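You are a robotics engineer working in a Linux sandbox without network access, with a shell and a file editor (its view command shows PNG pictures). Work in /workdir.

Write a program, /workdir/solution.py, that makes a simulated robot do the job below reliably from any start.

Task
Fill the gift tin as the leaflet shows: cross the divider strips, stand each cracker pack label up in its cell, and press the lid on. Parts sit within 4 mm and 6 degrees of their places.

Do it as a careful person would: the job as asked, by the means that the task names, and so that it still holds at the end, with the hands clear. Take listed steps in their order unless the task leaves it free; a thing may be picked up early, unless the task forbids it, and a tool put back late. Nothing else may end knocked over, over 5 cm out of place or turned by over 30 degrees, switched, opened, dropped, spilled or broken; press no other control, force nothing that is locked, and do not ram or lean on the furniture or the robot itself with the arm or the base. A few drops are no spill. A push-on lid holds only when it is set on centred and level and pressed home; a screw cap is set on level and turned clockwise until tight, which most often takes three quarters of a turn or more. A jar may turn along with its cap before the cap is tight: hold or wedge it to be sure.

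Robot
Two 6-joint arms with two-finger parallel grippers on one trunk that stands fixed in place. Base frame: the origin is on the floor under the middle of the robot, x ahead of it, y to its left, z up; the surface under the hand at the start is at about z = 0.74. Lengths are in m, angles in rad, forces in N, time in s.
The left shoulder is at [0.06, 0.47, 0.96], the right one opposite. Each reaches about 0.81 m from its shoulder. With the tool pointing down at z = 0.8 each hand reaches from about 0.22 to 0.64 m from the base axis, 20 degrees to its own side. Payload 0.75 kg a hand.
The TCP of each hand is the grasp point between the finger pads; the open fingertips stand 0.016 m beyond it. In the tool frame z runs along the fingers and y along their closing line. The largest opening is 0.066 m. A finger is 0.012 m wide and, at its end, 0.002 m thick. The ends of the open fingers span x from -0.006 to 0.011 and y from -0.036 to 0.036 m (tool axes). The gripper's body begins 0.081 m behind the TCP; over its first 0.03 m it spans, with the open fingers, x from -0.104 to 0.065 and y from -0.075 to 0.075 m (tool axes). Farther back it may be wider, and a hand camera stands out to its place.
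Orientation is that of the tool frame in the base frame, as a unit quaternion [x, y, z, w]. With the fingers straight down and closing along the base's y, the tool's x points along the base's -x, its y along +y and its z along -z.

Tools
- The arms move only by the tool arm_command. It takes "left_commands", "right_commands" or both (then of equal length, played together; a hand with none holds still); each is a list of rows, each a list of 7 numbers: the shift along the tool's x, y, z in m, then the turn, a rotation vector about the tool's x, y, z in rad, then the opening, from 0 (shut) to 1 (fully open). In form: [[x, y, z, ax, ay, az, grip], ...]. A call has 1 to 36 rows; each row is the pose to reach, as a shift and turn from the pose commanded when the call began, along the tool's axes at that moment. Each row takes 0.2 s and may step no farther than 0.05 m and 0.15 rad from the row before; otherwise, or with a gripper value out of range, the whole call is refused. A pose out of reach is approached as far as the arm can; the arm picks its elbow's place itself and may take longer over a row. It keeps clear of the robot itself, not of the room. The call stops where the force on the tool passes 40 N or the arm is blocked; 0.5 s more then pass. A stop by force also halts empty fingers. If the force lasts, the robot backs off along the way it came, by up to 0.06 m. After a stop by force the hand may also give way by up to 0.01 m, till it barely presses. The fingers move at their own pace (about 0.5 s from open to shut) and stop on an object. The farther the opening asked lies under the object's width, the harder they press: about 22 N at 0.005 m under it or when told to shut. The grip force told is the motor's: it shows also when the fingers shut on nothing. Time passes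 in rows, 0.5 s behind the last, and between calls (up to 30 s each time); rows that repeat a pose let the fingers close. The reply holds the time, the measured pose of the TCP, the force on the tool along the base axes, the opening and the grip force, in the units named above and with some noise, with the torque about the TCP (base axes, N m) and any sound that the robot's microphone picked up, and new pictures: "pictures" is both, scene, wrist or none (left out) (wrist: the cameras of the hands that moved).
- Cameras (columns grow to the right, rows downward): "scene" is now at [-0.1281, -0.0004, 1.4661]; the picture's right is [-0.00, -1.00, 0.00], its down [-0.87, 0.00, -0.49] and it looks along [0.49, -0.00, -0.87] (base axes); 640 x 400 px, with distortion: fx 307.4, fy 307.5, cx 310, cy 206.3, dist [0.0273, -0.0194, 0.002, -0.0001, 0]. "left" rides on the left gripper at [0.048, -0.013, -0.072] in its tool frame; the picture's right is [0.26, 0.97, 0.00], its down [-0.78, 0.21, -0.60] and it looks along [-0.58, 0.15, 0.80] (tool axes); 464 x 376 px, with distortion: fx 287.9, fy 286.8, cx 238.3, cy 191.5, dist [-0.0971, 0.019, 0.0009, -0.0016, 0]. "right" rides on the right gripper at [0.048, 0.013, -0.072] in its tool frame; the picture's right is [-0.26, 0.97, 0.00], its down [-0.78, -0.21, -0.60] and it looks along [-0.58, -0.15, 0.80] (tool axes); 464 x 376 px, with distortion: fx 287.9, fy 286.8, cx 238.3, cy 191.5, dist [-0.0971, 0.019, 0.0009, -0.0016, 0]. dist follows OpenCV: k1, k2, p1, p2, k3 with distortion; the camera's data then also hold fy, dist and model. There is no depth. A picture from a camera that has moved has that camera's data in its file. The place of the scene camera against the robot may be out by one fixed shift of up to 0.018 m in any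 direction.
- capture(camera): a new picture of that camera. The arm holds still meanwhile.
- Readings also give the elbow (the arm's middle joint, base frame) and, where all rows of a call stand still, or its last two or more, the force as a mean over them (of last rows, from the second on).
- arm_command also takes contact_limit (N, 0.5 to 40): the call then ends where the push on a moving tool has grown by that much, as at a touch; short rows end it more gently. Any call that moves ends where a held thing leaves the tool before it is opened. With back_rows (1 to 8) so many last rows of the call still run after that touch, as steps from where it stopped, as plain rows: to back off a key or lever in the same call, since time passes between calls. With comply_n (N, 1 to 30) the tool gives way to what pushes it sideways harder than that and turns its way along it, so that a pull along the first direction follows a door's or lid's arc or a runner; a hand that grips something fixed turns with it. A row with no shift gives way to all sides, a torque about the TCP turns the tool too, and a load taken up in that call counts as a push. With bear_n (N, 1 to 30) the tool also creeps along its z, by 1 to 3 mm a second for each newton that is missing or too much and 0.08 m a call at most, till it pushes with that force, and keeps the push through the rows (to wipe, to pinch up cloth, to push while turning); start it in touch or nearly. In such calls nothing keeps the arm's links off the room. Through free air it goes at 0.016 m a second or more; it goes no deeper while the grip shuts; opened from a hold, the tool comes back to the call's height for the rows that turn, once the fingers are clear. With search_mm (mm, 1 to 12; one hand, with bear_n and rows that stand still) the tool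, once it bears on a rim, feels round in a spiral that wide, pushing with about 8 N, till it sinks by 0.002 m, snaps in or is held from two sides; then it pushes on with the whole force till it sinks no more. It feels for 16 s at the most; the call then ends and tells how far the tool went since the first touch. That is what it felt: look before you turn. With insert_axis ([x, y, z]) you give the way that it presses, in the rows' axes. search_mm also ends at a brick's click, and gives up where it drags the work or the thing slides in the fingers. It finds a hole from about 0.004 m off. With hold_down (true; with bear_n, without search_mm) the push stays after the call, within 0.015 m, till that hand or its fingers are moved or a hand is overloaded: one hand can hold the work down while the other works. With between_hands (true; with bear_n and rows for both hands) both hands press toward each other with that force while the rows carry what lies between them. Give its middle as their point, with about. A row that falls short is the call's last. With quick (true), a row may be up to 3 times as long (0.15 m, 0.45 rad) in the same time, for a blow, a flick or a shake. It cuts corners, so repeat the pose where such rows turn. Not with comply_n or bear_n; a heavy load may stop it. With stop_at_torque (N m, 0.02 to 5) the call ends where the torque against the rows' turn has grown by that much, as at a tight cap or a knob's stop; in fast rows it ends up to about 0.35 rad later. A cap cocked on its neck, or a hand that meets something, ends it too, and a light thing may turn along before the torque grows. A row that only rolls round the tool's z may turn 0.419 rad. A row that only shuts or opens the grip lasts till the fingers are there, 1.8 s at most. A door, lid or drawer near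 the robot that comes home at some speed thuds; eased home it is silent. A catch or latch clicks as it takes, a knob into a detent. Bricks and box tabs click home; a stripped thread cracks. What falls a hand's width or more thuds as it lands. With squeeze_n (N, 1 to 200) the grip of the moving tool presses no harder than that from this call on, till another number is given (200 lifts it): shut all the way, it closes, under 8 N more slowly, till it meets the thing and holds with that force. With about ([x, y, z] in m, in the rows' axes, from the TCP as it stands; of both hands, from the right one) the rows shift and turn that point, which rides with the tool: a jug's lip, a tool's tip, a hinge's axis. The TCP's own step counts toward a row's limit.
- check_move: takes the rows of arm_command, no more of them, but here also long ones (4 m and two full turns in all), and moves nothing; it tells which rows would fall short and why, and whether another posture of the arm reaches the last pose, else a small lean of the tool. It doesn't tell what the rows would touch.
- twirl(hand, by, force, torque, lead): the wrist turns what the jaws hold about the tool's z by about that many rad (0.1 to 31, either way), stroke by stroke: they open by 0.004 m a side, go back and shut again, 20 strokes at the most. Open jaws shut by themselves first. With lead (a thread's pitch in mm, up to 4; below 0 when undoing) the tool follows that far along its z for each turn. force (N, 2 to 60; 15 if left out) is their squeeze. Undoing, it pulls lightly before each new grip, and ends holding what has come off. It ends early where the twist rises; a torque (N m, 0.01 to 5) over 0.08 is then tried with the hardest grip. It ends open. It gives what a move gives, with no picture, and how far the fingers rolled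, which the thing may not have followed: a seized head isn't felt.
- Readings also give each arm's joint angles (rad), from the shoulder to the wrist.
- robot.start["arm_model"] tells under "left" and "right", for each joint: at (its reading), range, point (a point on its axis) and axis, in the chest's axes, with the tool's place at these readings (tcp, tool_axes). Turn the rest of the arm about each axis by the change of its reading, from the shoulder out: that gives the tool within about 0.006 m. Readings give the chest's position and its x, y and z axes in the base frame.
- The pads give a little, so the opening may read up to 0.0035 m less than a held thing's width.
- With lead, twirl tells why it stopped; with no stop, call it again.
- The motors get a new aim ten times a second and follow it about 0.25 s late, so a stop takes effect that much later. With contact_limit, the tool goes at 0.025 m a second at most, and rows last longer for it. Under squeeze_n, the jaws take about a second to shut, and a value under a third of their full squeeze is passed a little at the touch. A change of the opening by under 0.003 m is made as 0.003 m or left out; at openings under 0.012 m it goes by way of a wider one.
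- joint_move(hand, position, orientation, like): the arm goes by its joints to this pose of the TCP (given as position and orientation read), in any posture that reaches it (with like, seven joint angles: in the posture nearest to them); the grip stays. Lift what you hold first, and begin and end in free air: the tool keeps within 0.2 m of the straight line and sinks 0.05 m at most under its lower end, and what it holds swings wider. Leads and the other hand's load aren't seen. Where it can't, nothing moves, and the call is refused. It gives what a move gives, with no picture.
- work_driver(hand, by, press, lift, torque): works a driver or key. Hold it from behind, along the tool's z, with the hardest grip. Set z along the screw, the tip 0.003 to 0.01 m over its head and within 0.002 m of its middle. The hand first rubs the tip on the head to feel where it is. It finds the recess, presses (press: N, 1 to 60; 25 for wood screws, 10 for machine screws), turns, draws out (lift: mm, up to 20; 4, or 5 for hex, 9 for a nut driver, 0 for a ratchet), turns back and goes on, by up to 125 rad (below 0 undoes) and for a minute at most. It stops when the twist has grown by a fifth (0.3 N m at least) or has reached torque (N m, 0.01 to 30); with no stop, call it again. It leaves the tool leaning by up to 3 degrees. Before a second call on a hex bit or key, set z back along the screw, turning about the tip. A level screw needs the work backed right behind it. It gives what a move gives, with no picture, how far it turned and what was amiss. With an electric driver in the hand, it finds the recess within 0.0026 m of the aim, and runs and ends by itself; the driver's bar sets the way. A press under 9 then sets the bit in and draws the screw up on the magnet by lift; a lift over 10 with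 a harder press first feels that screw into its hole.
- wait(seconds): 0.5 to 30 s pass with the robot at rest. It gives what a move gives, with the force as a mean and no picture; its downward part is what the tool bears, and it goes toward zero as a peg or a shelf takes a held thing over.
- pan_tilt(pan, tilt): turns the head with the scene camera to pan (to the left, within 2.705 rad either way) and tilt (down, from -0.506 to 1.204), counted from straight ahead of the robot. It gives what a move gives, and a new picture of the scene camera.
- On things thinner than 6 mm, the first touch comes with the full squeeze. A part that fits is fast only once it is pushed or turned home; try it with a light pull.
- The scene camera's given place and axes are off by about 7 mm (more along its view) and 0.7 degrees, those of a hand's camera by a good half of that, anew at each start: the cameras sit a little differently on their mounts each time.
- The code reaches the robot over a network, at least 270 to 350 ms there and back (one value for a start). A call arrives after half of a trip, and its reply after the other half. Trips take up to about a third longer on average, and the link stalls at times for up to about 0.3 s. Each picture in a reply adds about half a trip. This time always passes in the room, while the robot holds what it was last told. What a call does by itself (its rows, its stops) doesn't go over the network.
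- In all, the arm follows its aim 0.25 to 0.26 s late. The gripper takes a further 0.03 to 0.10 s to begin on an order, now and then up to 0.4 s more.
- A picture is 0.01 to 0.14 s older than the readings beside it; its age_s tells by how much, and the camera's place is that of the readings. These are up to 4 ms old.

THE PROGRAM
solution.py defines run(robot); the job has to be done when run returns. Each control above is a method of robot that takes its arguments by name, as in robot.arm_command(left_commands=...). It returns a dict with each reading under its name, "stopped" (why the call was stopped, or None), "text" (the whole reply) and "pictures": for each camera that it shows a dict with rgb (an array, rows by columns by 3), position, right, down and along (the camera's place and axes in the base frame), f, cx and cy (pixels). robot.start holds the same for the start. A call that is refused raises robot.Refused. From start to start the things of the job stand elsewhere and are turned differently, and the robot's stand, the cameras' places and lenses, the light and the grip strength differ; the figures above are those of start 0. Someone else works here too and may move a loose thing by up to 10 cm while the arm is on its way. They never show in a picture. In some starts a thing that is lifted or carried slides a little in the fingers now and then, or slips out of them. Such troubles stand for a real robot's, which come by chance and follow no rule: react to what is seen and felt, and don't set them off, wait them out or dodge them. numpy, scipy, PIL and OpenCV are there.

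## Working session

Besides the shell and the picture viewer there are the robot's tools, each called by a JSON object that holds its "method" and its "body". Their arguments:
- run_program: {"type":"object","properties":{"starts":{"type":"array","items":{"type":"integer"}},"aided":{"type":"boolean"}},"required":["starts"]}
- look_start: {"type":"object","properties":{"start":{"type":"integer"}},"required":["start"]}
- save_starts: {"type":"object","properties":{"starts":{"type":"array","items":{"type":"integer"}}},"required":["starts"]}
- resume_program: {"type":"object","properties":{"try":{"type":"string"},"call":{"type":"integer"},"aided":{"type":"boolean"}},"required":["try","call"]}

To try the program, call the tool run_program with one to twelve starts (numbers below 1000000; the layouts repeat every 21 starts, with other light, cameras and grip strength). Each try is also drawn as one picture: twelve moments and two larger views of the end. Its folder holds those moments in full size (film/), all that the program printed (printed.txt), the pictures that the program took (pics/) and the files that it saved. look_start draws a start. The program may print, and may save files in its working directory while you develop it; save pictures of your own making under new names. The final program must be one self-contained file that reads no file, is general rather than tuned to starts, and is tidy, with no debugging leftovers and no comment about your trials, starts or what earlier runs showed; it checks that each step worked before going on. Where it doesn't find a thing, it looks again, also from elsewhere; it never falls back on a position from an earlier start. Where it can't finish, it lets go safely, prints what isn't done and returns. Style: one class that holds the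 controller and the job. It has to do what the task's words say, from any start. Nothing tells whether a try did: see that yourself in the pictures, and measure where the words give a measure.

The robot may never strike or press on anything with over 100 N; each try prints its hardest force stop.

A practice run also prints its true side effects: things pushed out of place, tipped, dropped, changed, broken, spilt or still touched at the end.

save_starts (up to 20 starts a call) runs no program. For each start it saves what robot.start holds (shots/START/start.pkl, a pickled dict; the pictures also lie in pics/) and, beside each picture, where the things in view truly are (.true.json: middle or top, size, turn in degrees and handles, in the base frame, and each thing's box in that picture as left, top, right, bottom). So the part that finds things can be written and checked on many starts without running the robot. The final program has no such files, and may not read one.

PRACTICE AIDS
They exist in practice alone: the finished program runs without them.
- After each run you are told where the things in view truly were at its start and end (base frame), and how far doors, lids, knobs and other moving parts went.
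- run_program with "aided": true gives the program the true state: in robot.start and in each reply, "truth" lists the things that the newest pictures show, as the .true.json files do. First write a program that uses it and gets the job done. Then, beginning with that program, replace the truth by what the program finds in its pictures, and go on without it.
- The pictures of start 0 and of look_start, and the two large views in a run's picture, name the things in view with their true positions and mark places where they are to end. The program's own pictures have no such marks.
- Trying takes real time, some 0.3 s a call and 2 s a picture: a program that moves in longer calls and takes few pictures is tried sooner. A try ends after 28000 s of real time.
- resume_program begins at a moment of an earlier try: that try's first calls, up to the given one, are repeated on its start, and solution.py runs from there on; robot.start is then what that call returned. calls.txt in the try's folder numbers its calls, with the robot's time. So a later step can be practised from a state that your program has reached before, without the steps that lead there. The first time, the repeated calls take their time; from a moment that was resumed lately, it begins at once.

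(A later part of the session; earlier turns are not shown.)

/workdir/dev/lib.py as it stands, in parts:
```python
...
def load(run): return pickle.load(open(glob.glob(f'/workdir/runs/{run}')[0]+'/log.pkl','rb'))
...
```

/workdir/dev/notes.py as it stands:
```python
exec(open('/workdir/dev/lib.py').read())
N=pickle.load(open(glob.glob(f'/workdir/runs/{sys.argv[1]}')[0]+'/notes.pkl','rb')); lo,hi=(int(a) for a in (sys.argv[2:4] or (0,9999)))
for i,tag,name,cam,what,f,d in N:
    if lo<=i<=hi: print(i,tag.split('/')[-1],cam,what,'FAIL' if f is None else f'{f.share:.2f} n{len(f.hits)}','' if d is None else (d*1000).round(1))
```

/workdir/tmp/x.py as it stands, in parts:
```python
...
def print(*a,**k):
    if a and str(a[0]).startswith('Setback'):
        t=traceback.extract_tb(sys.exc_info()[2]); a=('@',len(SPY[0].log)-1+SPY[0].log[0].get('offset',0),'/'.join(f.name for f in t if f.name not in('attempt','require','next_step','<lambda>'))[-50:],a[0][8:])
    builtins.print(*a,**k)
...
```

{"method": "run_program", "body": {"starts": [111,112,113,114,116,117,118,119,120,121], "aided": true}}

```text
start 111: the program ran to its end; ended at 1477 s after 477 calls; force stops 0; side effects: none; picture: runs/047_start111/film.png
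truly, at the start (base frame, m): gift tin middle [0.509, 0.008, 0.772], turned -91.0 degrees; divider strip middle [0.406, -0.123, 0.765], turned 8.0 degrees; divider strip middle [0.411, -0.157, 0.765], turned 8.0 degrees; divider strip middle [0.415, -0.19, 0.765], turned 8.0 degrees; divider strip middle [0.42, -0.224, 0.765], turned 8.0 degrees; seaweed cracker pack middle [0.442, 0.276, 0.767], turned -76.0 degrees; soy cracker pack middle [0.681, 0.336, 0.767], turned 6.0 degrees; soy cracker pack middle [0.438, 0.197, 0.767], turned 74.0 degrees; soy cracker pack middle [0.534, 0.159, 0.767], turned 44.0 degrees; seaweed cracker pack middle [0.546, 0.389, 0.767], turned 71.0 degrees; shrimp cracker pack middle [0.46, 0.398, 0.767], turned -131.0 degrees; seaweed cracker pack middle [0.301, -0.016, 0.767], turned 11.0 degrees; seaweed cracker pack middle [0.551, 0.299, 0.767], turned 176.0 degrees; soy cracker pack middle [0.231, 0.293, 0.767], turned -10.0 degrees; tin lid middle [0.437, -0.369, 0.794], turned -102.0 degrees; strip rack middle [0.413, -0.173, 0.749], turned -82.0 degrees
truly, at the end (base frame, m): gift tin middle [0.293, 0.014, 0.772], turned -89.0 degrees; tin lid middle [0.293, 0.014, 0.799], turned -89.0 degrees; lid block middle [0.437, -0.369, 0.77], turned -102.0 degrees; thumb nut middle [0.48, 0.662, 0.817], turned -90.0 degrees; scorched heating bar middle [0.53, 0.505, 0.758], turned 0.0 degrees; bar rest middle [0.53, 0.505, 0.746], turned 0.0 degrees; new heating bar middle [0.48, 0.78, 0.801], turned -90.0 degrees; strip rack middle [0.413, -0.172, 0.749], turned -82.0 degrees
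-- drop 4 seaweed
@ 298 set_pack/lower/lower_pack/check_pack  the pack isn't seen in the hand.
The tin is filled and closed.
packs 9 worst [ 1.2 -1.   0. ]
calls 478 pics 89

start 112: the program ran to its end; ended at 1873 s after 590 calls; force stops 0; side effects: none; picture: runs/047_start112/film.png
truly, at the start (base frame, m): gift tin middle [0.564, -0.071, 0.772], turned -14.0 degrees; divider strip middle [0.499, -0.209, 0.765], turned -1.0 degrees; divider strip middle [0.499, -0.243, 0.765], turned -1.0 degrees; divider strip middle [0.499, -0.277, 0.765], turned -1.0 degrees; divider strip middle [0.498, -0.311, 0.765], turned -1.0 degrees; seaweed cracker pack middle [0.529, 0.152, 0.767], turned 14.0 degrees; soy cracker pack middle [0.324, 0.254, 0.767], turned 67.0 degrees; soy cracker pack middle [0.433, 0.24, 0.767], turned 179.0 degrees; soy cracker pack middle [0.558, 0.234, 0.767], turned -159.0 degrees; seaweed cracker pack middle [0.418, 0.094, 0.767], turned -63.0 degrees; shrimp cracker pack middle [0.432, 0.321, 0.767], turned -93.0 degrees; seaweed cracker pack middle [0.36, -0.1, 0.767], turned 146.0 degrees; seaweed cracker pack middle [0.671, 0.252, 0.767], turned 54.0 degrees; soy cracker pack middle [0.391, 0.011, 0.767], turned 149.0 degrees; tin lid middle [0.507, -0.459, 0.794], turned -84.0 degrees; strip rack middle [0.499, -0.26, 0.749], turned -91.0 degrees
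truly, at the end (base frame, m): gift tin middle [0.294, 0.006, 0.772], turned -2.0 degrees; tin lid middle [0.294, 0.006, 0.799], turned -2.0 degrees; thumb nut middle [0.48, 0.562, 0.817], turned -90.0 degrees; lid block middle [0.507, -0.459, 0.77], turned -84.0 degrees; new heating bar middle [0.48, 0.68, 0.801], turned -90.0 degrees; scorched heating bar middle [0.53, 0.405, 0.758], turned 0.0 degrees; bar rest middle [0.53, 0.405, 0.746], turned 0.0 degrees; press bar middle [0.599, 0.68, 0.908], turned to 100.0 degrees (shut 0.0, open 100.0); strip rack middle [0.499, -0.26, 0.749], turned -91.0 degrees
truly, parts that move: press bar turns from 0 (shut) to 100 (open) degrees: 100 at the start, 100 to 100 on the way, 100 at the end
-- drop 2 seaweed
@ 290 set_pack/lower/lower_pack/check_pack  the pack isn't seen in the hand.
  true 0.792 51 [ 51. -53.]
fit 334 0.31 tilt 3 ('52 mm', 0)
fit 349 0.74 tilt 53 ('3 mm', 51)
grip left 0.055 False
fit 378 0.74 tilt 1 ('4 mm', 0)
The tin is filled and closed.
packs 9 worst [ 1.2 -1.   0. ]
calls 591 pics 106

start 113: the program ran to its end; ended at 1188 s after 348 calls; force stops 0; side effects: none; picture: runs/047_start113/film.png
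truly, at the start (base frame, m): gift tin middle [0.518, -0.082, 0.772], turned -85.0 degrees; divider strip middle [0.548, -0.207, 0.765], turned -2.0 degrees; divider strip middle [0.547, -0.241, 0.765], turned -2.0 degrees; divider strip middle [0.546, -0.275, 0.765], turned -2.0 degrees; divider strip middle [0.544, -0.309, 0.765], turned -2.0 degrees; seaweed cracker pack middle [0.458, 0.262, 0.767], turned 169.0 degrees; soy cracker pack middle [0.358, 0.161, 0.767], turned 128.0 degrees; soy cracker pack middle [0.292, 0.279, 0.767], turned 122.0 degrees; soy cracker pack middle [0.359, 0.03, 0.767], turned 116.0 degrees; seaweed cracker pack middle [0.473, 0.065, 0.767], turned 91.0 degrees; shrimp cracker pack middle [0.508, 0.159, 0.767], turned 144.0 degrees; seaweed cracker pack middle [0.589, 0.143, 0.767], turned -2.0 degrees; seaweed cracker pack middle [0.703, 0.25, 0.767], turned -22.0 degrees; soy cracker pack middle [0.613, 0.247, 0.767], turned -143.0 degrees; tin lid middle [0.403, -0.434, 0.794], turned -94.0 degrees; strip rack middle [0.546, -0.258, 0.749], turned -92.0 degrees
truly, at the end (base frame, m): gift tin middle [0.27, -0.455, 0.803], turned -90.0 degrees; divider strip middle [0.247, -0.455, 0.781], turned 90.0 degrees; divider strip middle [0.301, -0.456, 0.803], turned 90.0 degrees; divider strip middle [0.523, -0.273, 0.765], turned -2.0 degrees; divider strip middle [0.274, -0.426, 0.792], turned 0.0 degrees; seaweed cracker pack middle [0.458, 0.262, 0.767], turned 169.0 degrees; soy cracker pack middle [0.358, 0.161, 0.767], turned 128.0 degrees; soy cracker pack middle [0.292, 0.279, 0.767], turned 122.0 degrees; soy cracker pack middle [0.317, 0.389, 0.767], turned -109.0 degrees; seaweed cracker pack middle [0.406, 0.359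, 0.767], turned -142.0 degrees; shrimp cracker pack middle [0.508, 0.159, 0.767], turned 144.0 degrees; seaweed cracker pack middle [0.589, 0.143, 0.767], turned -2.0 degrees; seaweed cracker pack middle [0.703, 0.25, 0.767], turned -22.0 degrees; soy cracker pack middle [0.613, 0.247, 0.767], turned -143.0 degrees; tin lid middle [0.389, -0.427, 0.806], turned -93.0 degrees; thumb nut middle [0.48, 0.562, 0.817], turned -90.0 degrees
@ 41 bring_tin/set_aside/take_pack  a seaweed pack isn't where it was.
@ 245 set_strip/sight_across_strip  the tin isn't where it was.
!! 254 close_views/park/swing  ['heard: thud']
@ 264 take_stock/look_over/spot  the tin can't be seen.
@ 278 take_stock/look_over/spot  the lid can't be seen.
@ 293 take_stock/look_over/spot  the lid can't be seen.
@ 310 take_stock/look_over/spot  the lid can't be seen.
@ 324 take_stock/look_over/spot  the lid can't be seen.
@ 339 take_stock/look_over/spot  the lid can't be seen.
Not done: divider strip 4, a shrimp pack, a seaweed pack, a seaweed pack, a seaweed pack, a seaweed pack, a soy pack, a soy pack, a soy pack, a soy pack, laying the lid on, pressing the lid home.
calls 349 pics 75

start 114: the program ran to its end; ended at 1676 s after 553 calls; force stops 0; side effects: none; picture: runs/047_start114/film.png
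truly, at the start (base frame, m): gift tin middle [0.51, -0.07, 0.772], turned -90.0 degrees; divider strip middle [0.564, -0.191, 0.765], turned -1.0 degrees; divider strip middle [0.563, -0.225, 0.765], turned -1.0 degrees; divider strip middle [0.563, -0.259, 0.765], turned -1.0 degrees; divider strip middle [0.562, -0.293, 0.765], turned -1.0 degrees; seaweed cracker pack middle [0.366, -0.255, 0.767], turned -13.0 degrees; soy cracker pack middle [0.331, 0.167, 0.767], turned 52.0 degrees; soy cracker pack middle [0.694, 0.215, 0.767], turned 43.0 degrees; soy cracker pack middle [0.294, 0.008, 0.767], turned -77.0 degrees; seaweed cracker pack middle [0.374, 0.077, 0.767], turned -8.0 degrees; shrimp cracker pack middle [0.452, 0.261, 0.767], turned -138.0 degrees; seaweed cracker pack middle [0.626, 0.104, 0.767], turned 125.0 degrees; seaweed cracker pack middle [0.545, 0.099, 0.767], turned 174.0 degrees; soy cracker pack middle [0.585, 0.214, 0.767], turned -178.0 degrees; tin lid middle [0.571, -0.433, 0.794], turned -87.0 degrees; strip rack middle [0.563, -0.242, 0.749], turned -91.0 degrees
truly, at the end (base frame, m): gift tin middle [0.303, 0.004, 0.772], turned -92.0 degrees; tin lid middle [0.304, 0.004, 0.8], turned -2.0 degrees; thumb nut middle [0.48, 0.562, 0.817], turned -90.0 degrees; new heating bar middle [0.48, 0.68, 0.801], turned -90.0 degrees; scorched heating bar middle [0.53, 0.405, 0.758], turned 0.0 degrees; bar rest middle [0.53, 0.405, 0.746], turned 0.0 degrees; lid block middle [0.571, -0.433, 0.77], turned -87.0 degrees; press bar middle [0.599, 0.68, 0.908], turned to 100.0 degrees (shut 0.0, open 100.0)
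truly, parts that move: press bar turns from 0 (shut) to 100 (open) degrees: 100 at the start, 100 to 100 on the way, 100 at the end
-- drop 5 soy
@ 368 set_pack/lower/lower_pack/check_pack  the pack isn't seen in the hand.
The tin is filled and closed.
packs 9 worst [ 2.9 -1.   0. ]
calls 554 pics 89

start 116: the program ran to its end; ended at 1895 s after 595 calls; force stops 0; side effects: none; picture: runs/047_start116/film.png
truly, at the start (base frame, m): gift tin middle [0.603, -0.132, 0.772], turned -95.0 degrees; divider strip middle [0.606, -0.267, 0.765], turned 2.0 degrees; divider strip middle [0.607, -0.301, 0.765], turned 2.0 degrees; divider strip middle [0.609, -0.335, 0.765], turned 2.0 degrees; divider strip middle [0.61, -0.369, 0.765], turned 2.0 degrees; seaweed cracker pack middle [0.415, -0.21, 0.767], turned -6.0 degrees; soy cracker pack middle [0.332, 0.178, 0.767], turned -81.0 degrees; soy cracker pack middle [0.704, 0.219, 0.767], turned 121.0 degrees; soy cracker pack middle [0.581, 0.247, 0.767], turned -7.0 degrees; seaweed cracker pack middle [0.609, 0.159, 0.767], turned -44.0 degrees; shrimp cracker pack middle [0.444, 0.206, 0.767], turned -153.0 degrees; seaweed cracker pack middle [0.413, -0.065, 0.767], turned -129.0 degrees; seaweed cracker pack middle [0.627, 0.078, 0.767], turned -169.0 degrees; soy cracker pack middle [0.286, -0.065, 0.767], turned -66.0 degrees; tin lid middle [0.542, -0.495, 0.794], turned -87.0 degrees; new heating bar middle [0.53, 0.63, 0.801], turned -90.0 degrees
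truly, at the end (base frame, m): gift tin middle [0.293, 0.007, 0.772], turned -92.0 degrees; tin lid middle [0.293, 0.007, 0.799], turned -2.0 degrees; thumb nut middle [0.53, 0.512, 0.817], turned -90.0 degrees; lid block middle [0.542, -0.495, 0.77], turned -87.0 degrees; new heating bar middle [0.53, 0.63, 0.801], turned -90.0 degrees; press bar middle [0.649, 0.63, 0.908], turned to 100.0 degrees (shut 0.0, open 100.0); scorched heating bar middle [0.58, 0.355, 0.758], turned 0.0 degrees; bar rest middle [0.58, 0.355, 0.746], turned 0.0 degrees
truly, parts that move: press bar turns from 0 (shut) to 100 (open) degrees: 100 at the start, 100 to 100 on the way, 100 at the end
-- drop 2 seaweed
@ 288 set_pack/lower/lower_pack/check_pack  the pack isn't seen in the hand.
  true 0.79 41 [ 49. -61.]
fit 334 0.76 tilt 42 ('3 mm', 41)
grip left 0.066 False
fit 364 0.78 tilt 2 ('2 mm', 0)
The tin is filled and closed.
packs 9 worst [ 2.5 -1.   0. ]
calls 596 pics 106

start 117: the program ran to its end; ended at 1595 s after 507 calls; force stops 0; side effects: none; picture: runs/047_start117/film.png
truly, at the start (base frame, m): gift tin middle [0.534, 0.096, 0.772], turned -90.0 degrees; divider strip middle [0.478, -0.098, 0.765], turned -9.0 degrees; divider strip middle [0.472, -0.131, 0.765], turned -9.0 degrees; divider strip middle [0.467, -0.165, 0.765], turned -9.0 degrees; divider strip middle [0.461, -0.198, 0.765], turned -9.0 degrees; seaweed cracker pack middle [0.317, 0.357, 0.767], turned 4.0 degrees; soy cracker pack middle [0.556, 0.442, 0.767], turned -95.0 degrees; soy cracker pack middle [0.394, 0.381, 0.767], turned -8.0 degrees; soy cracker pack middle [0.576, 0.257, 0.767], turned -120.0 degrees; seaweed cracker pack middle [0.314,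 0.027, 0.767], turned -131.0 degrees; shrimp cracker pack middle [0.301, 0.153, 0.767], turned 13.0 degrees; seaweed cracker pack middle [0.612, -0.115, 0.767], turned -8.0 degrees; seaweed cracker pack middle [0.295, 0.453, 0.767], turned 78.0 degrees; soy cracker pack middle [0.601, 0.342, 0.767], turned 12.0 degrees; tin lid middle [0.58, -0.339, 0.794], turned -93.0 degrees; strip rack middle [0.469, -0.148, 0.749], turned -99.0 degrees
truly, at the end (base frame, m): gift tin middle [0.281, 0.012, 0.772], turned -91.0 degrees; tin lid middle [0.281, 0.012, 0.8], turned -1.0 degrees; thumb nut middle [0.48, 0.712, 0.817], turned -90.0 degrees; scorched heating bar middle [0.53, 0.555, 0.758], turned 0.0 degrees; bar rest middle [0.53, 0.555, 0.746], turned 0.0 degrees; lid block middle [0.58, -0.339, 0.77], turned -93.0 degrees
-- drop 5 soy
@ 341 set_pack/lower/lower_pack/check_pack  the pack isn't seen in the hand.
The tin is filled and closed.
packs 9 worst [ 2. -1.  0.]
calls 508 pics 90

start 118: the program ran to its end; ended at 1929 s after 600 calls; force stops 0; side effects: none; picture: runs/047_start118/film.png
truly, at the start (base frame, m): gift tin middle [0.467, 0.017, 0.772], turned -88.0 degrees; divider strip middle [0.506, -0.122, 0.765], turned 0.0 degrees; divider strip middle [0.506, -0.156, 0.765], turned 0.0 degrees; divider strip middle [0.506, -0.19, 0.765], turned 0.0 degrees; divider strip middle [0.506, -0.224, 0.765], turned 0.0 degrees; seaweed cracker pack middle [0.569, 0.248, 0.767], turned -2.0 degrees; soy cracker pack middle [0.726, 0.283, 0.767], turned 79.0 degrees; soy cracker pack middle [0.38, 0.422, 0.767], turned -30.0 degrees; soy cracker pack middle [0.24, 0.081, 0.767], turned 91.0 degrees; seaweed cracker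 pack middle [0.469, 0.183, 0.767], turned -19.0 degrees; shrimp cracker pack middle [0.511, 0.377, 0.767], turned 44.0 degrees; seaweed cracker pack middle [0.364, 0.247, 0.767], turned 49.0 degrees; seaweed cracker pack middle [0.479, 0.272, 0.767], turned 104.0 degrees; soy cracker pack middle [0.627, 0.388, 0.767], turned 173.0 degrees; tin lid middle [0.39, -0.347, 0.794], turned -88.0 degrees; strip rack middle [0.506, -0.173, 0.749], turned -90.0 degrees
truly, at the end (base frame, m): gift tin middle [0.299, 0.009, 0.772], turned -90.0 degrees; tin lid middle [0.299, 0.009, 0.799], turned -91.0 degrees; lid block middle [0.39, -0.347, 0.77], turned -88.0 degrees; thumb nut middle [0.48, 0.662, 0.817], turned -90.0 degrees; scorched heating bar middle [0.53, 0.505, 0.758], turned 0.0 degrees; bar rest middle [0.53, 0.505, 0.746], turned 0.0 degrees; new heating bar middle [0.48, 0.78, 0.801], turned -90.0 degrees
-- drop 8 soy
@ 395 set_pack/lower/lower_pack/check_pack  the pack isn't seen in the hand.
  true 0.825 0 [59.  7.]
@ 418 set_pack/take_pack  a soy pack isn't where it was.
  true 0.825 0 [59.  7.]
fit 457 0.45 tilt 101 ('8 mm', 0)
fit 472 0.38 tilt 167 ('50 mm', 0)
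fit 490 0.68 tilt 14 ('10 mm', 0)
grip left 0.066 False
fit 519 0.57 tilt 4 ('3 mm', 0)
The tin is filled and closed.
packs 9 worst [ 1.6 -1.   0. ]
calls 601 pics 117

start 119: the program ran to its end; ended at 2719 s after 812 calls; force stops 0; side effects: none; picture: runs/047_start119/film.png
truly, at the start (base frame, m): gift tin middle [0.51, -0.081, 0.772], turned 81.0 degrees; divider strip middle [0.466, -0.23, 0.765], turned 9.0 degrees; divider strip middle [0.472, -0.264, 0.765], turned 9.0 degrees; divider strip middle [0.478, -0.298, 0.765], turned 9.0 degrees; divider strip middle [0.483, -0.331, 0.765], turned 9.0 degrees; seaweed cracker pack middle [0.572, 0.273, 0.767], turned 82.0 degrees; soy cracker pack middle [0.478, 0.154, 0.767], turned 87.0 degrees; soy cracker pack middle [0.708, 0.165, 0.767], turned -156.0 degrees; soy cracker pack middle [0.351, -0.134, 0.767], turned -24.0 degrees; seaweed cracker pack middle [0.381, 0.279, 0.767], turned -121.0 degrees; shrimp cracker pack middle [0.342, 0.15, 0.767], turned 108.0 degrees; seaweed cracker pack middle [0.56, 0.08, 0.767], turned 124.0 degrees; seaweed cracker pack middle [0.436, 0.07, 0.767], turned -100.0 degrees; soy cracker pack middle [0.612, 0.17, 0.767], turned -146.0 degrees; tin lid middle [0.513, -0.466, 0.794], turned -83.0 degrees; strip rack middle [0.475, -0.281, 0.749], turned -81.0 degrees
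truly, at the end (base frame, m): gift tin middle [0.302, 0.014, 0.772], turned 89.0 degrees; tin lid middle [0.302, 0.014, 0.799], turned -1.0 degrees; thumb nut middle [0.48, 0.562, 0.817], turned -90.0 degrees; lid block middle [0.513, -0.466, 0.77], turned -83.0 degrees; new heating bar middle [0.48, 0.68, 0.801], turned -90.0 degrees; scorched heating bar middle [0.53, 0.405, 0.758], turned 0.0 degrees; bar rest middle [0.53, 0.405, 0.746], turned 0.0 degrees; press bar middle [0.599, 0.68, 0.908], turned to 100.0 degrees (shut 0.0, open 100.0); strip rack middle [0.475, -0.281, 0.749], turned -80.0 degrees
truly, parts that move: press bar turns from 0 (shut) to 100 (open) degrees: 100 at the start, 100 to 100 on the way, 100 at the end
-- drop 4 seaweed
@ 307 set_pack/lower/lower_pack/check_pack  the pack isn't seen in the hand.
  true 0.821 0 [185. 133.]
fit 349 0.33 tilt 134 ('3 mm', 0)
fit 368 0.37 tilt 4 ('49 mm', 0)
fit 386 0.38 tilt 163 ('42 mm', 0)
fit 404 0.37 tilt 17 ('42 mm', 0)
fit 419 0.30 tilt 31 ('43 mm', 0)
fit 439 0.36 tilt 14 ('42 mm', 0)
fit 459 0.38 tilt 24 ('43 mm', 0)
@ 465 set_pack/take_pack  a seaweed pack isn't where it was.
  true 0.821 0 [185. 133.]
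fit 505 0.41 tilt 124 ('38 mm', 0)
fit 522 0.31 tilt 30 ('45 mm', 0)
fit 540 0.36 tilt 84 ('29 mm', 0)
fit 558 0.42 tilt 101 ('45 mm', 0)
fit 573 0.09 tilt 20 ('170 mm', 0)
fit 591 0.75 tilt 1 ('3 mm', 0)
grip left 0.066 False
fit 616 0.72 tilt 1 ('5 mm', 0)
fit 629 0.64 tilt 1 ('3 mm', 0)
The tin is filled and closed.
packs 9 worst [ 1.9 -1.   0. ]
calls 813 pics 175

start 120: the program ran to its end; ended at 1645 s after 535 calls; force stops 0; side effects: none; picture: runs/047_start120/film.png
truly, at the start (base frame, m): gift tin middle [0.602, -0.048, 0.772], turned 90.0 degrees; divider strip middle [0.56, -0.164, 0.765], turned 0.0 degrees; divider strip middle [0.56, -0.198, 0.765], turned 0.0 degrees; divider strip middle [0.56, -0.232, 0.765], turned 0.0 degrees; divider strip middle [0.56, -0.266, 0.765], turned 0.0 degrees; seaweed cracker pack middle [0.41, 0.018, 0.767], turned -81.0 degrees; soy cracker pack middle [0.371, 0.375, 0.767], turned 164.0 degrees; soy cracker pack middle [0.322, 0.105, 0.767], turned -102.0 degrees; soy cracker pack middle [0.431, 0.157, 0.767], turned 15.0 degrees; seaweed cracker pack middle [0.625, 0.133, 0.767], turned 160.0 degrees; shrimp cracker pack middle [0.57, 0.229, 0.767], turned 71.0 degrees; seaweed cracker pack middle [0.429, 0.274, 0.767], turned -53.0 degrees; seaweed cracker pack middle [0.599, 0.344, 0.767], turned 73.0 degrees; soy cracker pack middle [0.724, 0.176, 0.767], turned 0.0 degrees; tin lid middle [0.481, -0.395, 0.794], turned -100.0 degrees; strip rack middle [0.56, -0.215, 0.749], turned -90.0 degrees
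truly, at the end (base frame, m): gift tin middle [0.289, 0.015, 0.772], turned 90.0 degrees; tin lid middle [0.289, 0.015, 0.799], turned -90.0 degrees; lid block middle [0.481, -0.396, 0.77], turned -100.0 degrees; thumb nut middle [0.53, 0.612, 0.817], turned -90.0 degrees; scorched heating bar middle [0.58, 0.455, 0.758], turned 0.0 degrees; bar rest middle [0.58, 0.455, 0.746], turned 0.0 degrees; new heating bar middle [0.53, 0.73, 0.801], turned -90.0 degrees
@ 41 bring_tin/set_aside/take_pack  a seaweed pack isn't where it was.
!! 332 lower/lower_pack/swing stopped in row 11 (left hand): the held thing left the tool; the commanded pose is now the measured one []
@ 332 set_pack/lower/lower_pack/swing  the left arm was stopped.
-- drop 5 soy
@ 379 set_pack/lower/lower_pack/check_pack  the pack isn't seen in the hand.
The tin is filled and closed.
packs 9 worst [ 2.2 -1.   0. ]
calls 536 pics 104

start 121: the program ran to its end; ended at 1866 s after 580 calls; force stops 0; side effects: none; picture: runs/047_start121/film.png
truly, at the start (base frame, m): gift tin middle [0.515, 0.143, 0.772], turned -87.0 degrees; divider strip middle [0.411, -0.009, 0.765], turned 11.0 degrees; divider strip middle [0.417, -0.042, 0.765], turned 11.0 degrees; divider strip middle [0.424, -0.075, 0.765], turned 11.0 degrees; divider strip middle [0.431, -0.108, 0.765], turned 11.0 degrees; seaweed cracker pack middle [0.262, 0.151, 0.767], turned 26.0 degrees; soy cracker pack middle [0.519, 0.349, 0.767], turned -128.0 degrees; soy cracker pack middle [0.568, 0.522, 0.767], turned -141.0 degrees; soy cracker pack middle [0.615, 0.303, 0.767], turned 45.0 degrees; seaweed cracker pack middle [0.658, 0.165, 0.767], turned 2.0 degrees; shrimp cracker pack middle [0.255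, 0.482, 0.767], turned -74.0 degrees; seaweed cracker pack middle [0.464, 0.476, 0.767], turned -3.0 degrees; seaweed cracker pack middle [0.343, 0.086, 0.767], turned 116.0 degrees; soy cracker pack middle [0.678, 0.464, 0.767], turned 143.0 degrees; tin lid middle [0.594, -0.286, 0.794], turned -53.0 degrees; strip rack middle [0.421, -0.059, 0.749], turned -79.0 degrees
truly, at the end (base frame, m): gift tin middle [0.294, 0.084, 0.772], turned -75.0 degrees; tin lid middle [0.294, 0.084, 0.799], turned 15.0 degrees; scorched heating bar middle [0.53, 0.605, 0.758], turned 0.0 degrees; bar rest middle [0.53, 0.605, 0.746], turned 0.0 degrees; thumb nut middle [0.48, 0.762, 0.817], turned -90.0 degrees; lid block middle [0.594, -0.287, 0.77], turned -53.0 degrees
-- drop 0 shrimp
@ 242 set_pack/lower/lower_pack/check_pack  the pack isn't seen in the hand.
  true 0.805 0 [23. 42.]
fit 286 0.57 tilt 10 ('7 mm', 0)
grip left 0.066 False
fit 316 0.65 tilt 0 ('4 mm', 0)
The tin is filled and closed.
packs 9 worst [ 1.9 -1.   0. ]
calls 581 pics 103
```

```bash
cd /workdir; python3 dev/notes.py 047_start113 205 256 | cut -c1-150; cat dev/mv.py | head -12; python3 dev/mv.py 047_start113 212 256 right | cut -c1-170
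```

```text
206 take_strip right rack 0.72 n29 
217 watch_tin left tin 1.00 n110 
217 watch_tin left right FAIL [ 0.  0.  0. -0. -0. -0.]
217 watch_tin left right FAIL [ 0.  0.  0. -0. -0. -0.]
222 watch_tin left tin 0.85 n103 
222 watch_tin left right FAIL [ 0.  0.  0. -0. -0. -0.]
222 watch_tin left right FAIL [ 0.  0.  0. -0. -0. -0.]
226 watch_tin left tin 0.88 n102 
226 watch_tin left right FAIL [ 0.  0.  0. -0. -0. -0.]
226 watch_tin left right 0.68 n59 [22.7  0.   0.5  0.  -4.6 -0. ]
231 set_strip right tin 1.00 n35 
245 watch_tin left tin FAIL 
251 look_over scene lid 0.67 n136 
251 look_over scene tin FAIL 
251 look_over scene tin FAIL 
251 look_over scene tin FAIL 
254 swing left tin FAIL 
# mv.py RUN...: things whose true place jumped between pictures
exec(open('/workdir/dev/lib.py').read())
L=load(sys.argv[1]); lo,hi=int(sys.argv[2]),int(sys.argv[3]); h=sys.argv[4] if len(sys.argv)>4 else 'left'
last=None
for i in range(1,hi+1):
    e=L[i]; o=e['o']; s=''
    if o.get('pictures') and o.get('truth'):
        if last is None: last=list(L[0]['o']['truth'])
        for t in o['truth']:
            if not any(u['name']==t['name'] and norm(np.subtract(u['centre'],t['centre']))<.003 for u in last):
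                s+=f" [{t['name'][:7]} {t['centre']} yaw{t.get('yaw')} tilt{t.get('tilt')}]"; last.append(t)
    if i>=lo:
212 t_strip/take_strip/glide arm_ [ 520. -275.  795.] 0.0015 [-2. -3. -1.] 
213 t_strip/take_strip/glide arm_ [ 521. -273.  855.] 0.0015 [ 6.  3. -1.] 
214 ext_step/set_strip/swing arm_ [297. -17. 845.] 0.0015 [4. 8. 0.] 
215 ss_strip/watch_tin/swing arm_ [296. -18. 845.] 0.0015 [ 2.  6. -1.] 
216 ss_strip/watch_tin/swing arm_ [296. -18. 845.] 0.0015 [2. 4. 0.] 
217 t_across_strip/watch_tin capt [296. -18. 845.] 0.0015 [2. 4. 0.]  [divider [0.323, -0.016, 0.836] yaw-1.0 tilt90]
218 watch_tin/park/swing arm_ [297. -18. 845.] 0.0015 [ 1.  2. -1.] 
219 watch_tin/park/swing arm_ [297. -18. 845.] 0.0015 [ 0.  0. -0.] 
220 park/swing/jump join [297. -18. 845.] 0.0015 [ 1.  1. -0.] 
221 ss_strip/watch_tin/swing arm_ [297. -18. 845.] 0.0015 [-0.  1. -1.] 
222 t_across_strip/watch_tin capt [297. -18. 845.] 0.0015 [-0.  1. -1.] 
223 watch_tin/park/swing arm_ [297. -18. 845.] 0.0015 [ 0.  1. -1.] 
224 ss_strip/watch_tin/swing arm_ [297. -18. 845.] 0.0015 [1. 0. 0.] 
225 ss_strip/watch_tin/swing arm_ [297. -18. 845.] 0.0015 [-0.  1. -0.] 
226 t_across_strip/watch_tin capt [297. -18. 845.] 0.0015 [-0.  1. -0.] 
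227 ext_step/set_strip/glide arm_ [276. -21. 839.] 0.0015 [ 2.  3. -1.] 
228 ext_step/set_strip/glide arm_ [275. -23. 822.] 0.0015 [ -4. -10.  -1.] 
229 set_strip/glide/glide arm_ [275. -22. 821.] 0.0015 [ 3.  6. -2.] 
230 ext_step/set_strip/glide arm_ [274. -16. 818.] 0.0015 [ 7. 14. -4.] 
231 next_step/set_strip capt [274. -16. 818.] 0.0015 [ 7. 14. -4.]  [divider [0.301, -0.015, 0.808] yaw-1.0 tilt90]
232 ext_step/set_strip/glide arm_ [274. -17. 810.] 0.0015 [ 3.  8. -0.] 
233 set_strip/glide/glide arm_ [275. -17. 811.] 0.0015 [ 2.  4. -0.] 
234 et_strip/work_down/glide arm_ [273. -19. 803.] 0.0015 [-2. -4. -2.] 
235 et_strip/work_down/glide arm_ [274. -17. 796.] 0.0015 [ 2.  4. -3.] 
236 et_strip/work_down/glide arm_ [274. -18. 791.] 0.0015 [-2. -6. -1.] 
237 et_strip/work_down/glide arm_ [274. -18. 786.] 0.0015 [-2. -2. -1.] 
238 et_strip/work_down/glide arm_ [275. -16. 785.] 0.0015 [-3. -9.  7.] 
239 ext_step/set_strip/glide arm_ [273. -20. 816.] 0.0015 [-1. -2. -5.] 
240 ext_step/set_strip/glide arm_ [275. -24. 816.] 0.0015 [ 6. 12. -6.] 
241 ext_step/set_strip/glide arm_ [275. -25. 837.] 0.0015 [ 7. 14. -4.] 
242 ext_step/set_strip/swing arm_ [274. -20. 839.] 0.0015 [ 2.  3. -3.] 
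243 set_strip/swing/jump join [274. -20. 839.] 0.0015 [-3. -6. -6.] 
244 ss_strip/watch_tin/swing arm_ [274. -19. 840.] 0.0015 [-2. -5. -5.] 
245 t_across_strip/watch_tin capt [274. -19. 840.] 0.0015 [-2. -5. -5.]  [gift ti [0.301, 0.011, 0.82] yaw-91.0 tilt7] [divider [0.33, 0.009, 0.81] yaw89.0 tilt90] [divid
246 withdraw/park/swing arm_ [274. -19. 841.] 0.0015 [-0. -2. -4.] 
247 withdraw/park/swing arm_ [274. -18. 841.] 0.0015 [ 0. -1. -4.] 
248 withdraw_both/withdraw arm_ [274. -18. 841.] 0.0015 [-0. -2. -3.] 
249 draw_both/withdraw/glide arm_ [274. -20. 852.] 0.0015 [-3. -5. -6.] 
250 withdraw/park/swing arm_ [ 293. -469. 1048.] 0.0015 [ 1.  0. -4.] 
251 take_stock/look_over capt [ 293. -469. 1048.] 0.0015 [ 1.  0. -4.]  [gift ti [0.317, -0.438, 1.026] yaw-87.0 tilt7] [divider [0.288, -0.441, 1.021] yaw93.0 tilt89] [d
252 spot/close_views/swing arm_ [ 293. -469. 1049.] 0.0015 [-1. -0. -4.] 
253 ok_over/spot/close_views capt [ 293. -469. 1049.] 0.0015 [-1. -0. -4.] 
254 close_views/park/swing arm_ [ 294. -469. 1049.] 0.0015 [-1.  0. -2.] 
255 spot/close_views/swing arm_ [ 294. -469. 1050.] 0.0015 [ 0. -0. -0.] 
256 ok_over/spot/close_views capt [ 294. -469. 1050.] 0.0015 [ 0. -0. -0.]  [gift ti [0.27, -0.455, 0.803] yaw-90.0 tilt22] [divider [0.247, -0.455, 0.781] yaw90.0 tilt68
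```

View /workdir/runs/047_start113/film.png

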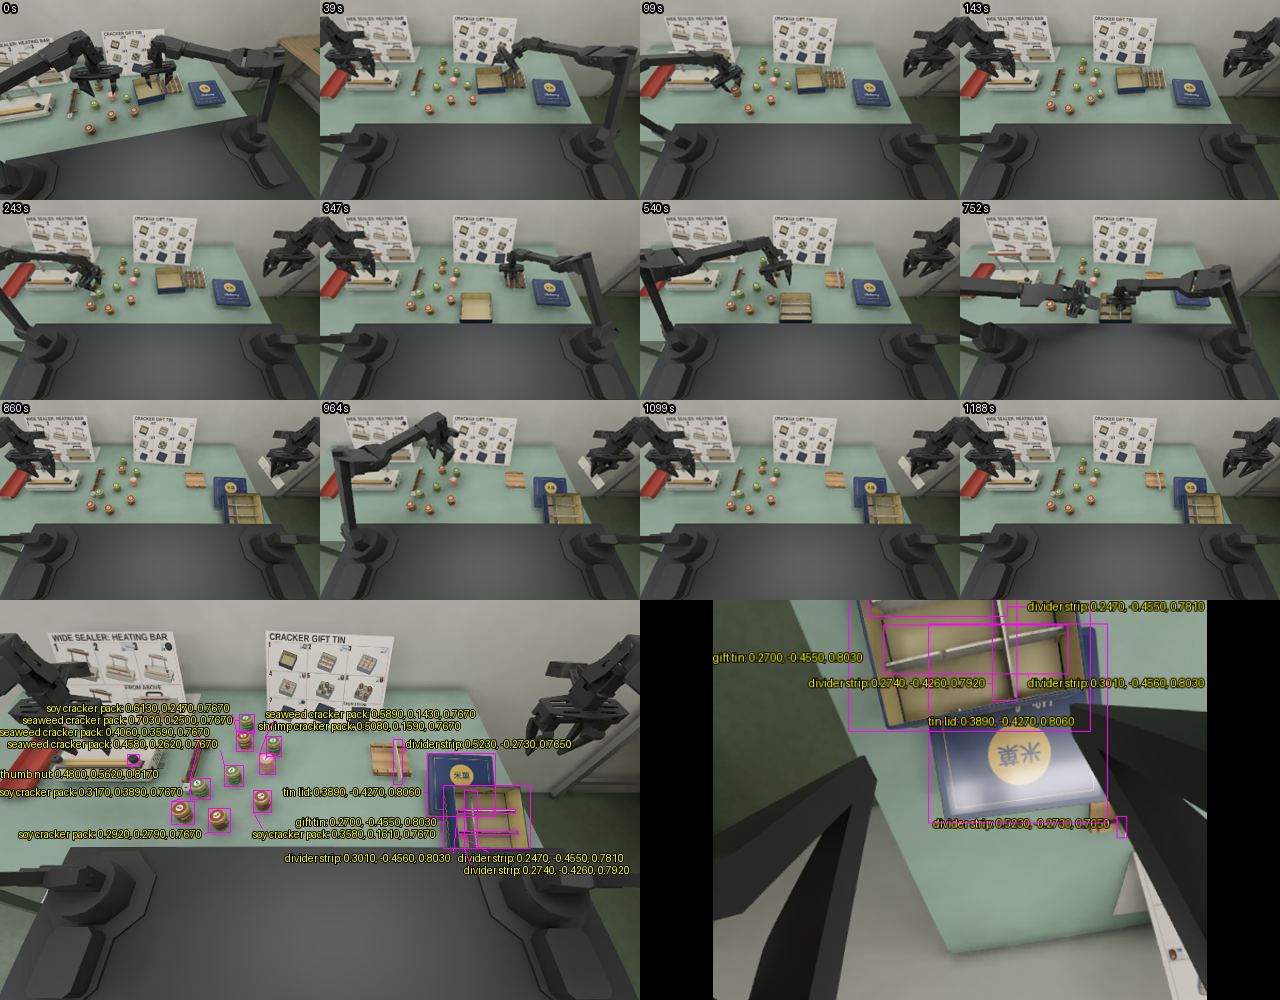

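```bash
cd /workdir; cat dev/fits.py; python3 dev/fits.py 047_start113:206,217,226,245; python3 dev/mv.py 047_start113 245 245 right; python3 dev/notes.py 047_start113 90 206 | grep -v "left tin" | cut -c1-150
```

```text
# fits.py RUN call...: draws the fits noted at these calls
exec(open('/workdir/dev/lib.py').read())
ims=[]
for a in sys.argv[1:]:
    run,cs=a.split(':'); L=load(run); off=L[0].get('offset',0); N=pickle.load(open(f'/workdir/runs/{run}/notes.pkl','rb'))
    for c in map(int,cs.split(',')):
        e=L[c-off]; cam=list(e['o']['pictures'])[0]; v=view_of(e['o']['pictures'][cam]); im=cv2.resize(v.rgb.astype(np.uint8),None,fx=1.5,fy=1.5,interpolation=cv2.INTER_CUBIC)
        for n in N:
            if n[0]==c-off and n[5]: im=drawfit(v,n[5],1.5,f'{run} {c}',im)
        ims.append(im)
sheet(ims,2)
245 t_across_strip/watch_tin capt [274. -19. 840.] 0.0015 [-2. -5. -5.]  [gift ti [0.301, 0.011, 0.82] yaw-91.0 tilt7] [divider [0.33, 0.009, 0.81] yaw89.0 tilt90] [divider [0.301, -0.018, 0.831] yaw-1.0 tilt91] [divider [0.302, 0.039, 0.806] yaw-1.0 tilt98]
91 study_tin right tin 1.00 n152 
93 study_tin right tin 0.97 n149 
102 take_strip right rack 0.81 n63 
113 watch_tin left right 0.79 n78 [17.5 -0.3  0.6 -4.3 -2.3  0.8]
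118 set_strip right tin 0.83 n48 
138 take_strip right rack 0.77 n56 
149 watch_tin left right 0.92 n76 [17.5 -0.4  2.1 -4.5  6.9  2.1]
154 set_strip right tin 0.88 n42 
172 take_strip right rack 0.67 n39 
182 watch_tin left right FAIL [-0.  0.  0. -0. -0.  0.]
182 watch_tin left right 0.76 n45 [18.5  0.  -1.   2.8 44.6 -0.1]
187 set_strip right tin 0.81 n42 
204 take_strip right rack FAIL 
206 take_strip right rack 0.72 n29 
```

View /workdir/tmp/a.png

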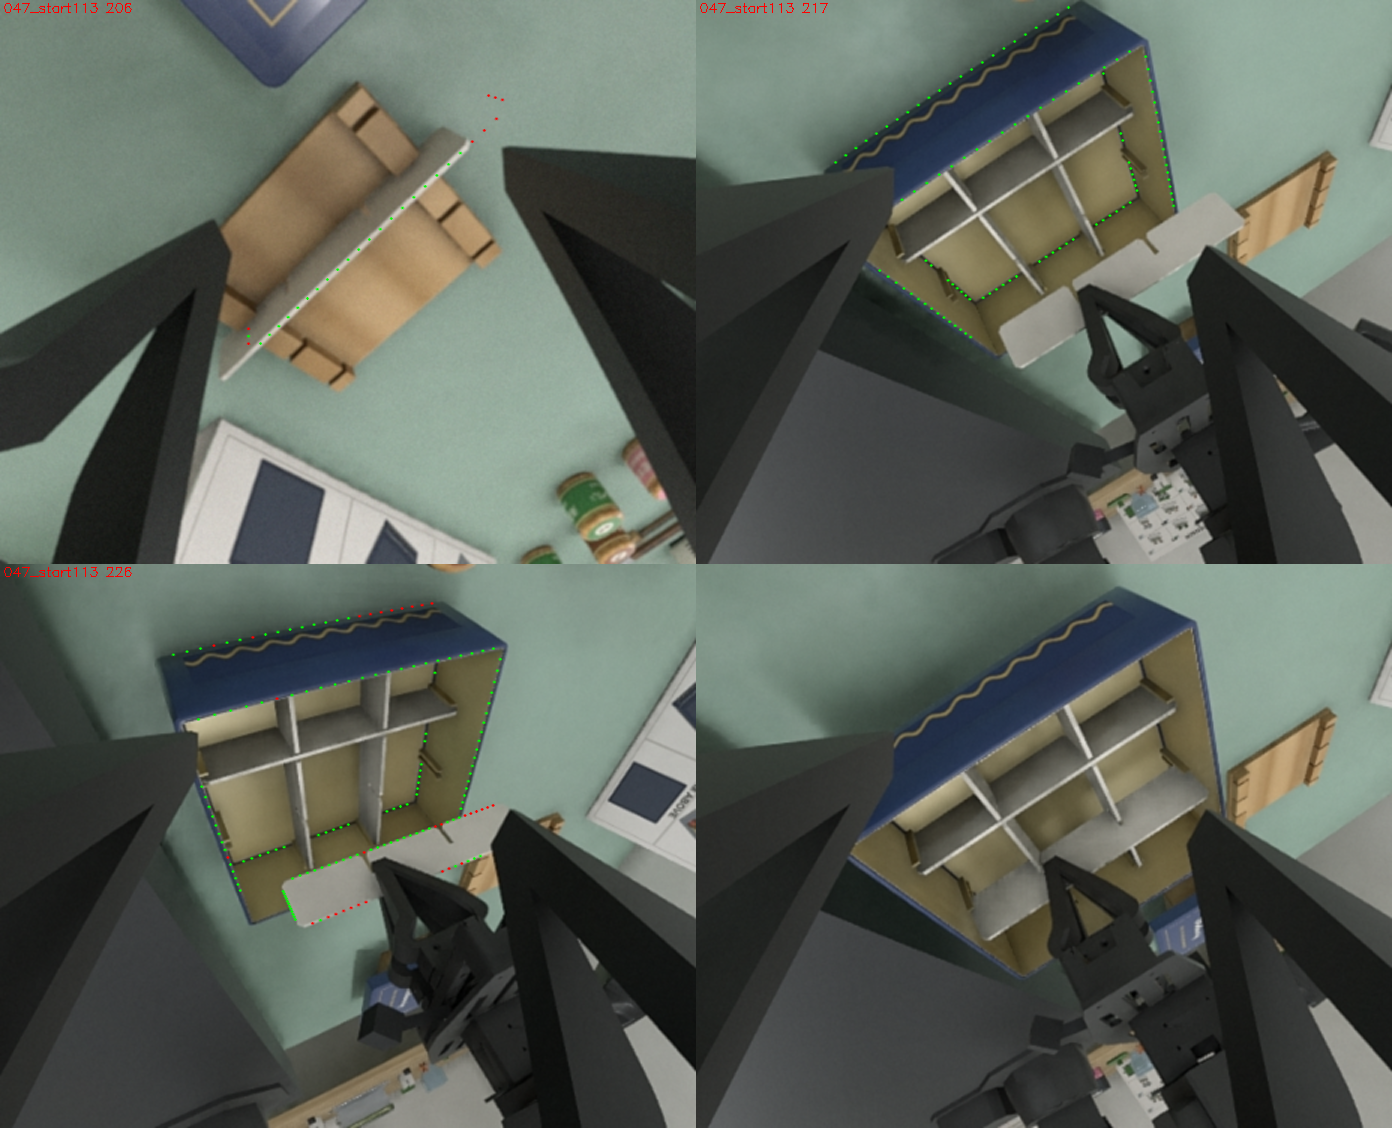

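```bash
cd /workdir; cat > tmp/an5.py <<'E'
exec(open('/workdir/dev/lib.py').read())
for r in sorted(glob.glob('/workdir/runs/04[017]_*')):
    N=pickle.load(open(r+'/notes.pkl','rb'))
    print(r[-12:],[round(n[6][0]*1000) for n in N if n[2]=='see_load' and n[5] and 'right'==n[4] and 'strip' in n[1]+'strip'*(n[3]=='left' and len(n[5].edges)<100 and n[0]<400 and 'lid' not in n[1] and 'pack' not in n[1])],'rack',[round(n[5].share,2) if n[5] else None for n in N if n[4]=='rack'][:7])
L=load('047_start113'); print([t for e in L[:8] for t in (e['o'].get('truth') or []) if 'rack' in t['name'] and 'pack' not in t['name']][:1])
E
python3 tmp/an5.py | cut -c1-260; python3 dev/notes.py 047_start113 0 60 | grep rack
```

```text
/040_start21 [-2, -3, -4, -3] rack [np.float64(0.96), np.float64(0.91), np.float64(0.92), np.float64(0.88), np.float64(0.76), None, np.float64(0.79)]
/040_start22 [-4, -3, -5, 0] rack [np.float64(0.99), np.float64(0.96), np.float64(0.94), np.float64(0.92), np.float64(0.63), None, np.float64(0.83)]
/040_start23 [-2, -2, -4, -3] rack [np.float64(0.98), np.float64(0.92), np.float64(0.66), np.float64(0.95), np.float64(0.9), None, np.float64(0.79)]
/040_start31 [-2, -2, -3, -1] rack [np.float64(0.97), np.float64(0.88), np.float64(0.97), np.float64(0.97), np.float64(0.95), np.float64(0.92), np.float64(0.85)]
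/040_start39 [-3, -2, -4, -3] rack [np.float64(0.91), np.float64(0.93), np.float64(0.89), np.float64(0.88), np.float64(0.84), None, np.float64(0.88)]
/040_start40 [-3, -2, -5, -3] rack [np.float64(0.97), np.float64(0.93), np.float64(0.92), np.float64(0.92), np.float64(0.78), np.float64(0.95)]
/040_start41 [-3, -3, -3, -4] rack [np.float64(0.96), np.float64(0.87), np.float64(0.92), np.float64(0.92), np.float64(0.9), np.float64(0.95)]
/040_start55 [1, -3, -2, -2] rack [np.float64(0.97), np.float64(0.9), None, np.float64(0.8), np.float64(0.84), None, np.float64(0.94)]
/040_start57 [-4, -3, -5, -4] rack [np.float64(0.98), np.float64(0.9), np.float64(0.98), np.float64(0.95), np.float64(0.92), np.float64(0.88), None]
/040_start68 [1, -1, -3, -1] rack [np.float64(0.97), np.float64(0.91), np.float64(0.9), np.float64(0.9), np.float64(0.65), None, np.float64(0.87)]
041_start100 [-2, -1, -1, -4] rack [np.float64(0.97), np.float64(0.91), np.float64(0.82), np.float64(0.61), np.float64(0.64), np.float64(0.95)]
041_start101 [4, -1, -1, -2] rack [np.float64(0.87), np.float64(0.89), np.float64(0.86), np.float64(0.61), np.float64(0.83), None, np.float64(0.87)]
041_start102 [-3, -3, -2, -6] rack [np.float64(0.96), np.float64(0.92), np.float64(0.96), np.float64(0.94), np.float64(0.86), np.float64(0.95)]
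041_start103 [-3, -2, -4, -2] rack [np.float64(0.93), np.float64(0.92), np.float64(0.9), np.float64(0.85), np.float64(0.64), np.float64(0.95)]
041_start104 [-2, -2, -3, -2] rack [np.float64(0.95), np.float64(0.85), np.float64(0.98), np.float64(0.94), np.float64(0.89), None, np.float64(0.88)]
041_start105 [-3, 0, 1, 1] rack [np.float64(0.95), np.float64(0.92), np.float64(0.93), np.float64(0.89), np.float64(0.81), None, np.float64(1.0)]
041_start106 [-4, -2, -3, -3] rack [np.float64(1.0), np.float64(0.92), np.float64(0.93), np.float64(0.63), np.float64(0.62), None, np.float64(0.79)]
041_start107 [-2, -2, -4, -3] rack [np.float64(0.98), np.float64(0.92), None, np.float64(0.82), np.float64(0.92), np.float64(0.83), np.float64(0.95)]
041_start108 [1, 1, -2, 1] rack [np.float64(0.99), np.float64(0.87), np.float64(0.94), np.float64(0.92), np.float64(0.88), None, np.float64(0.83)]
041_start109 [-1, -1, -4, -2] rack [np.float64(0.99), np.float64(0.89), np.float64(1.0), np.float64(0.96), np.float64(0.9), np.float64(0.6), None]
047_start111 [-2, -2, -1, -2] rack [np.float64(0.96), np.float64(0.89), np.float64(0.61), None, np.float64(0.86), None, np.float64(0.93)]
047_start112 [0, -1, -1, -1] rack [np.float64(0.97), np.float64(0.9), np.float64(0.93), np.float64(0.89), np.float64(0.74), np.float64(1.0)]
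047_start113 [17, 17, 18, 23] rack [np.float64(0.91), np.float64(0.9), np.float64(0.92), np.float64(0.81), np.float64(0.77), np.float64(0.67), None]
047_start114 [-4, -3, -1, -3] rack [np.float64(0.99), np.float64(0.91), np.float64(0.9), np.float64(0.94), np.float64(0.83), None, np.float64(0.79)]
047_start116 [-2, -2, -3, -3] rack [np.float64(0.97), np.float64(0.96), np.float64(0.94), np.float64(0.87), np.float64(0.9), None, np.float64(1.0)]
047_start117 [0, -2, -4, -2] rack [np.float64(0.89), np.float64(0.89), np.float64(0.91), np.float64(0.95), np.float64(0.83), None, np.float64(0.86)]
047_start118 [-1, -2, -3, -2] rack [np.float64(0.97), np.float64(0.88), np.float64(0.95), np.float64(0.9), np.float64(0.68), np.float64(1.0)]
047_start119 [-2, -2, -3, -2] rack [np.float64(0.98), np.float64(0.85), np.float64(0.83), np.float64(0.7), np.float64(0.72), None, np.float64(0.84)]
047_start120 [-2, -2, -3, -3] rack [np.float64(0.97), np.float64(0.92), np.float64(0.98), np.float64(0.94), np.float64(0.92), np.float64(0.9), None]
047_start121 [-2, 0, -2, -3] rack [np.float64(0.98), np.float64(0.91), np.float64(0.87), np.float64(0.89), np.float64(0.8), None, np.float64(0.79)]
[{'name': 'strip rack', 'centre': [0.546, -0.258, 0.749], 'size': [0.124, 0.14, 0.018], 'yaw': -92.0, 'tilt': 0, 'foot_top_z': [0.74, 0.758]}]
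4 look_over scene rack 0.91 n116 
18 study_rack right rack 0.90 n116 
44 look_over scene rack 0.92 n116 
```

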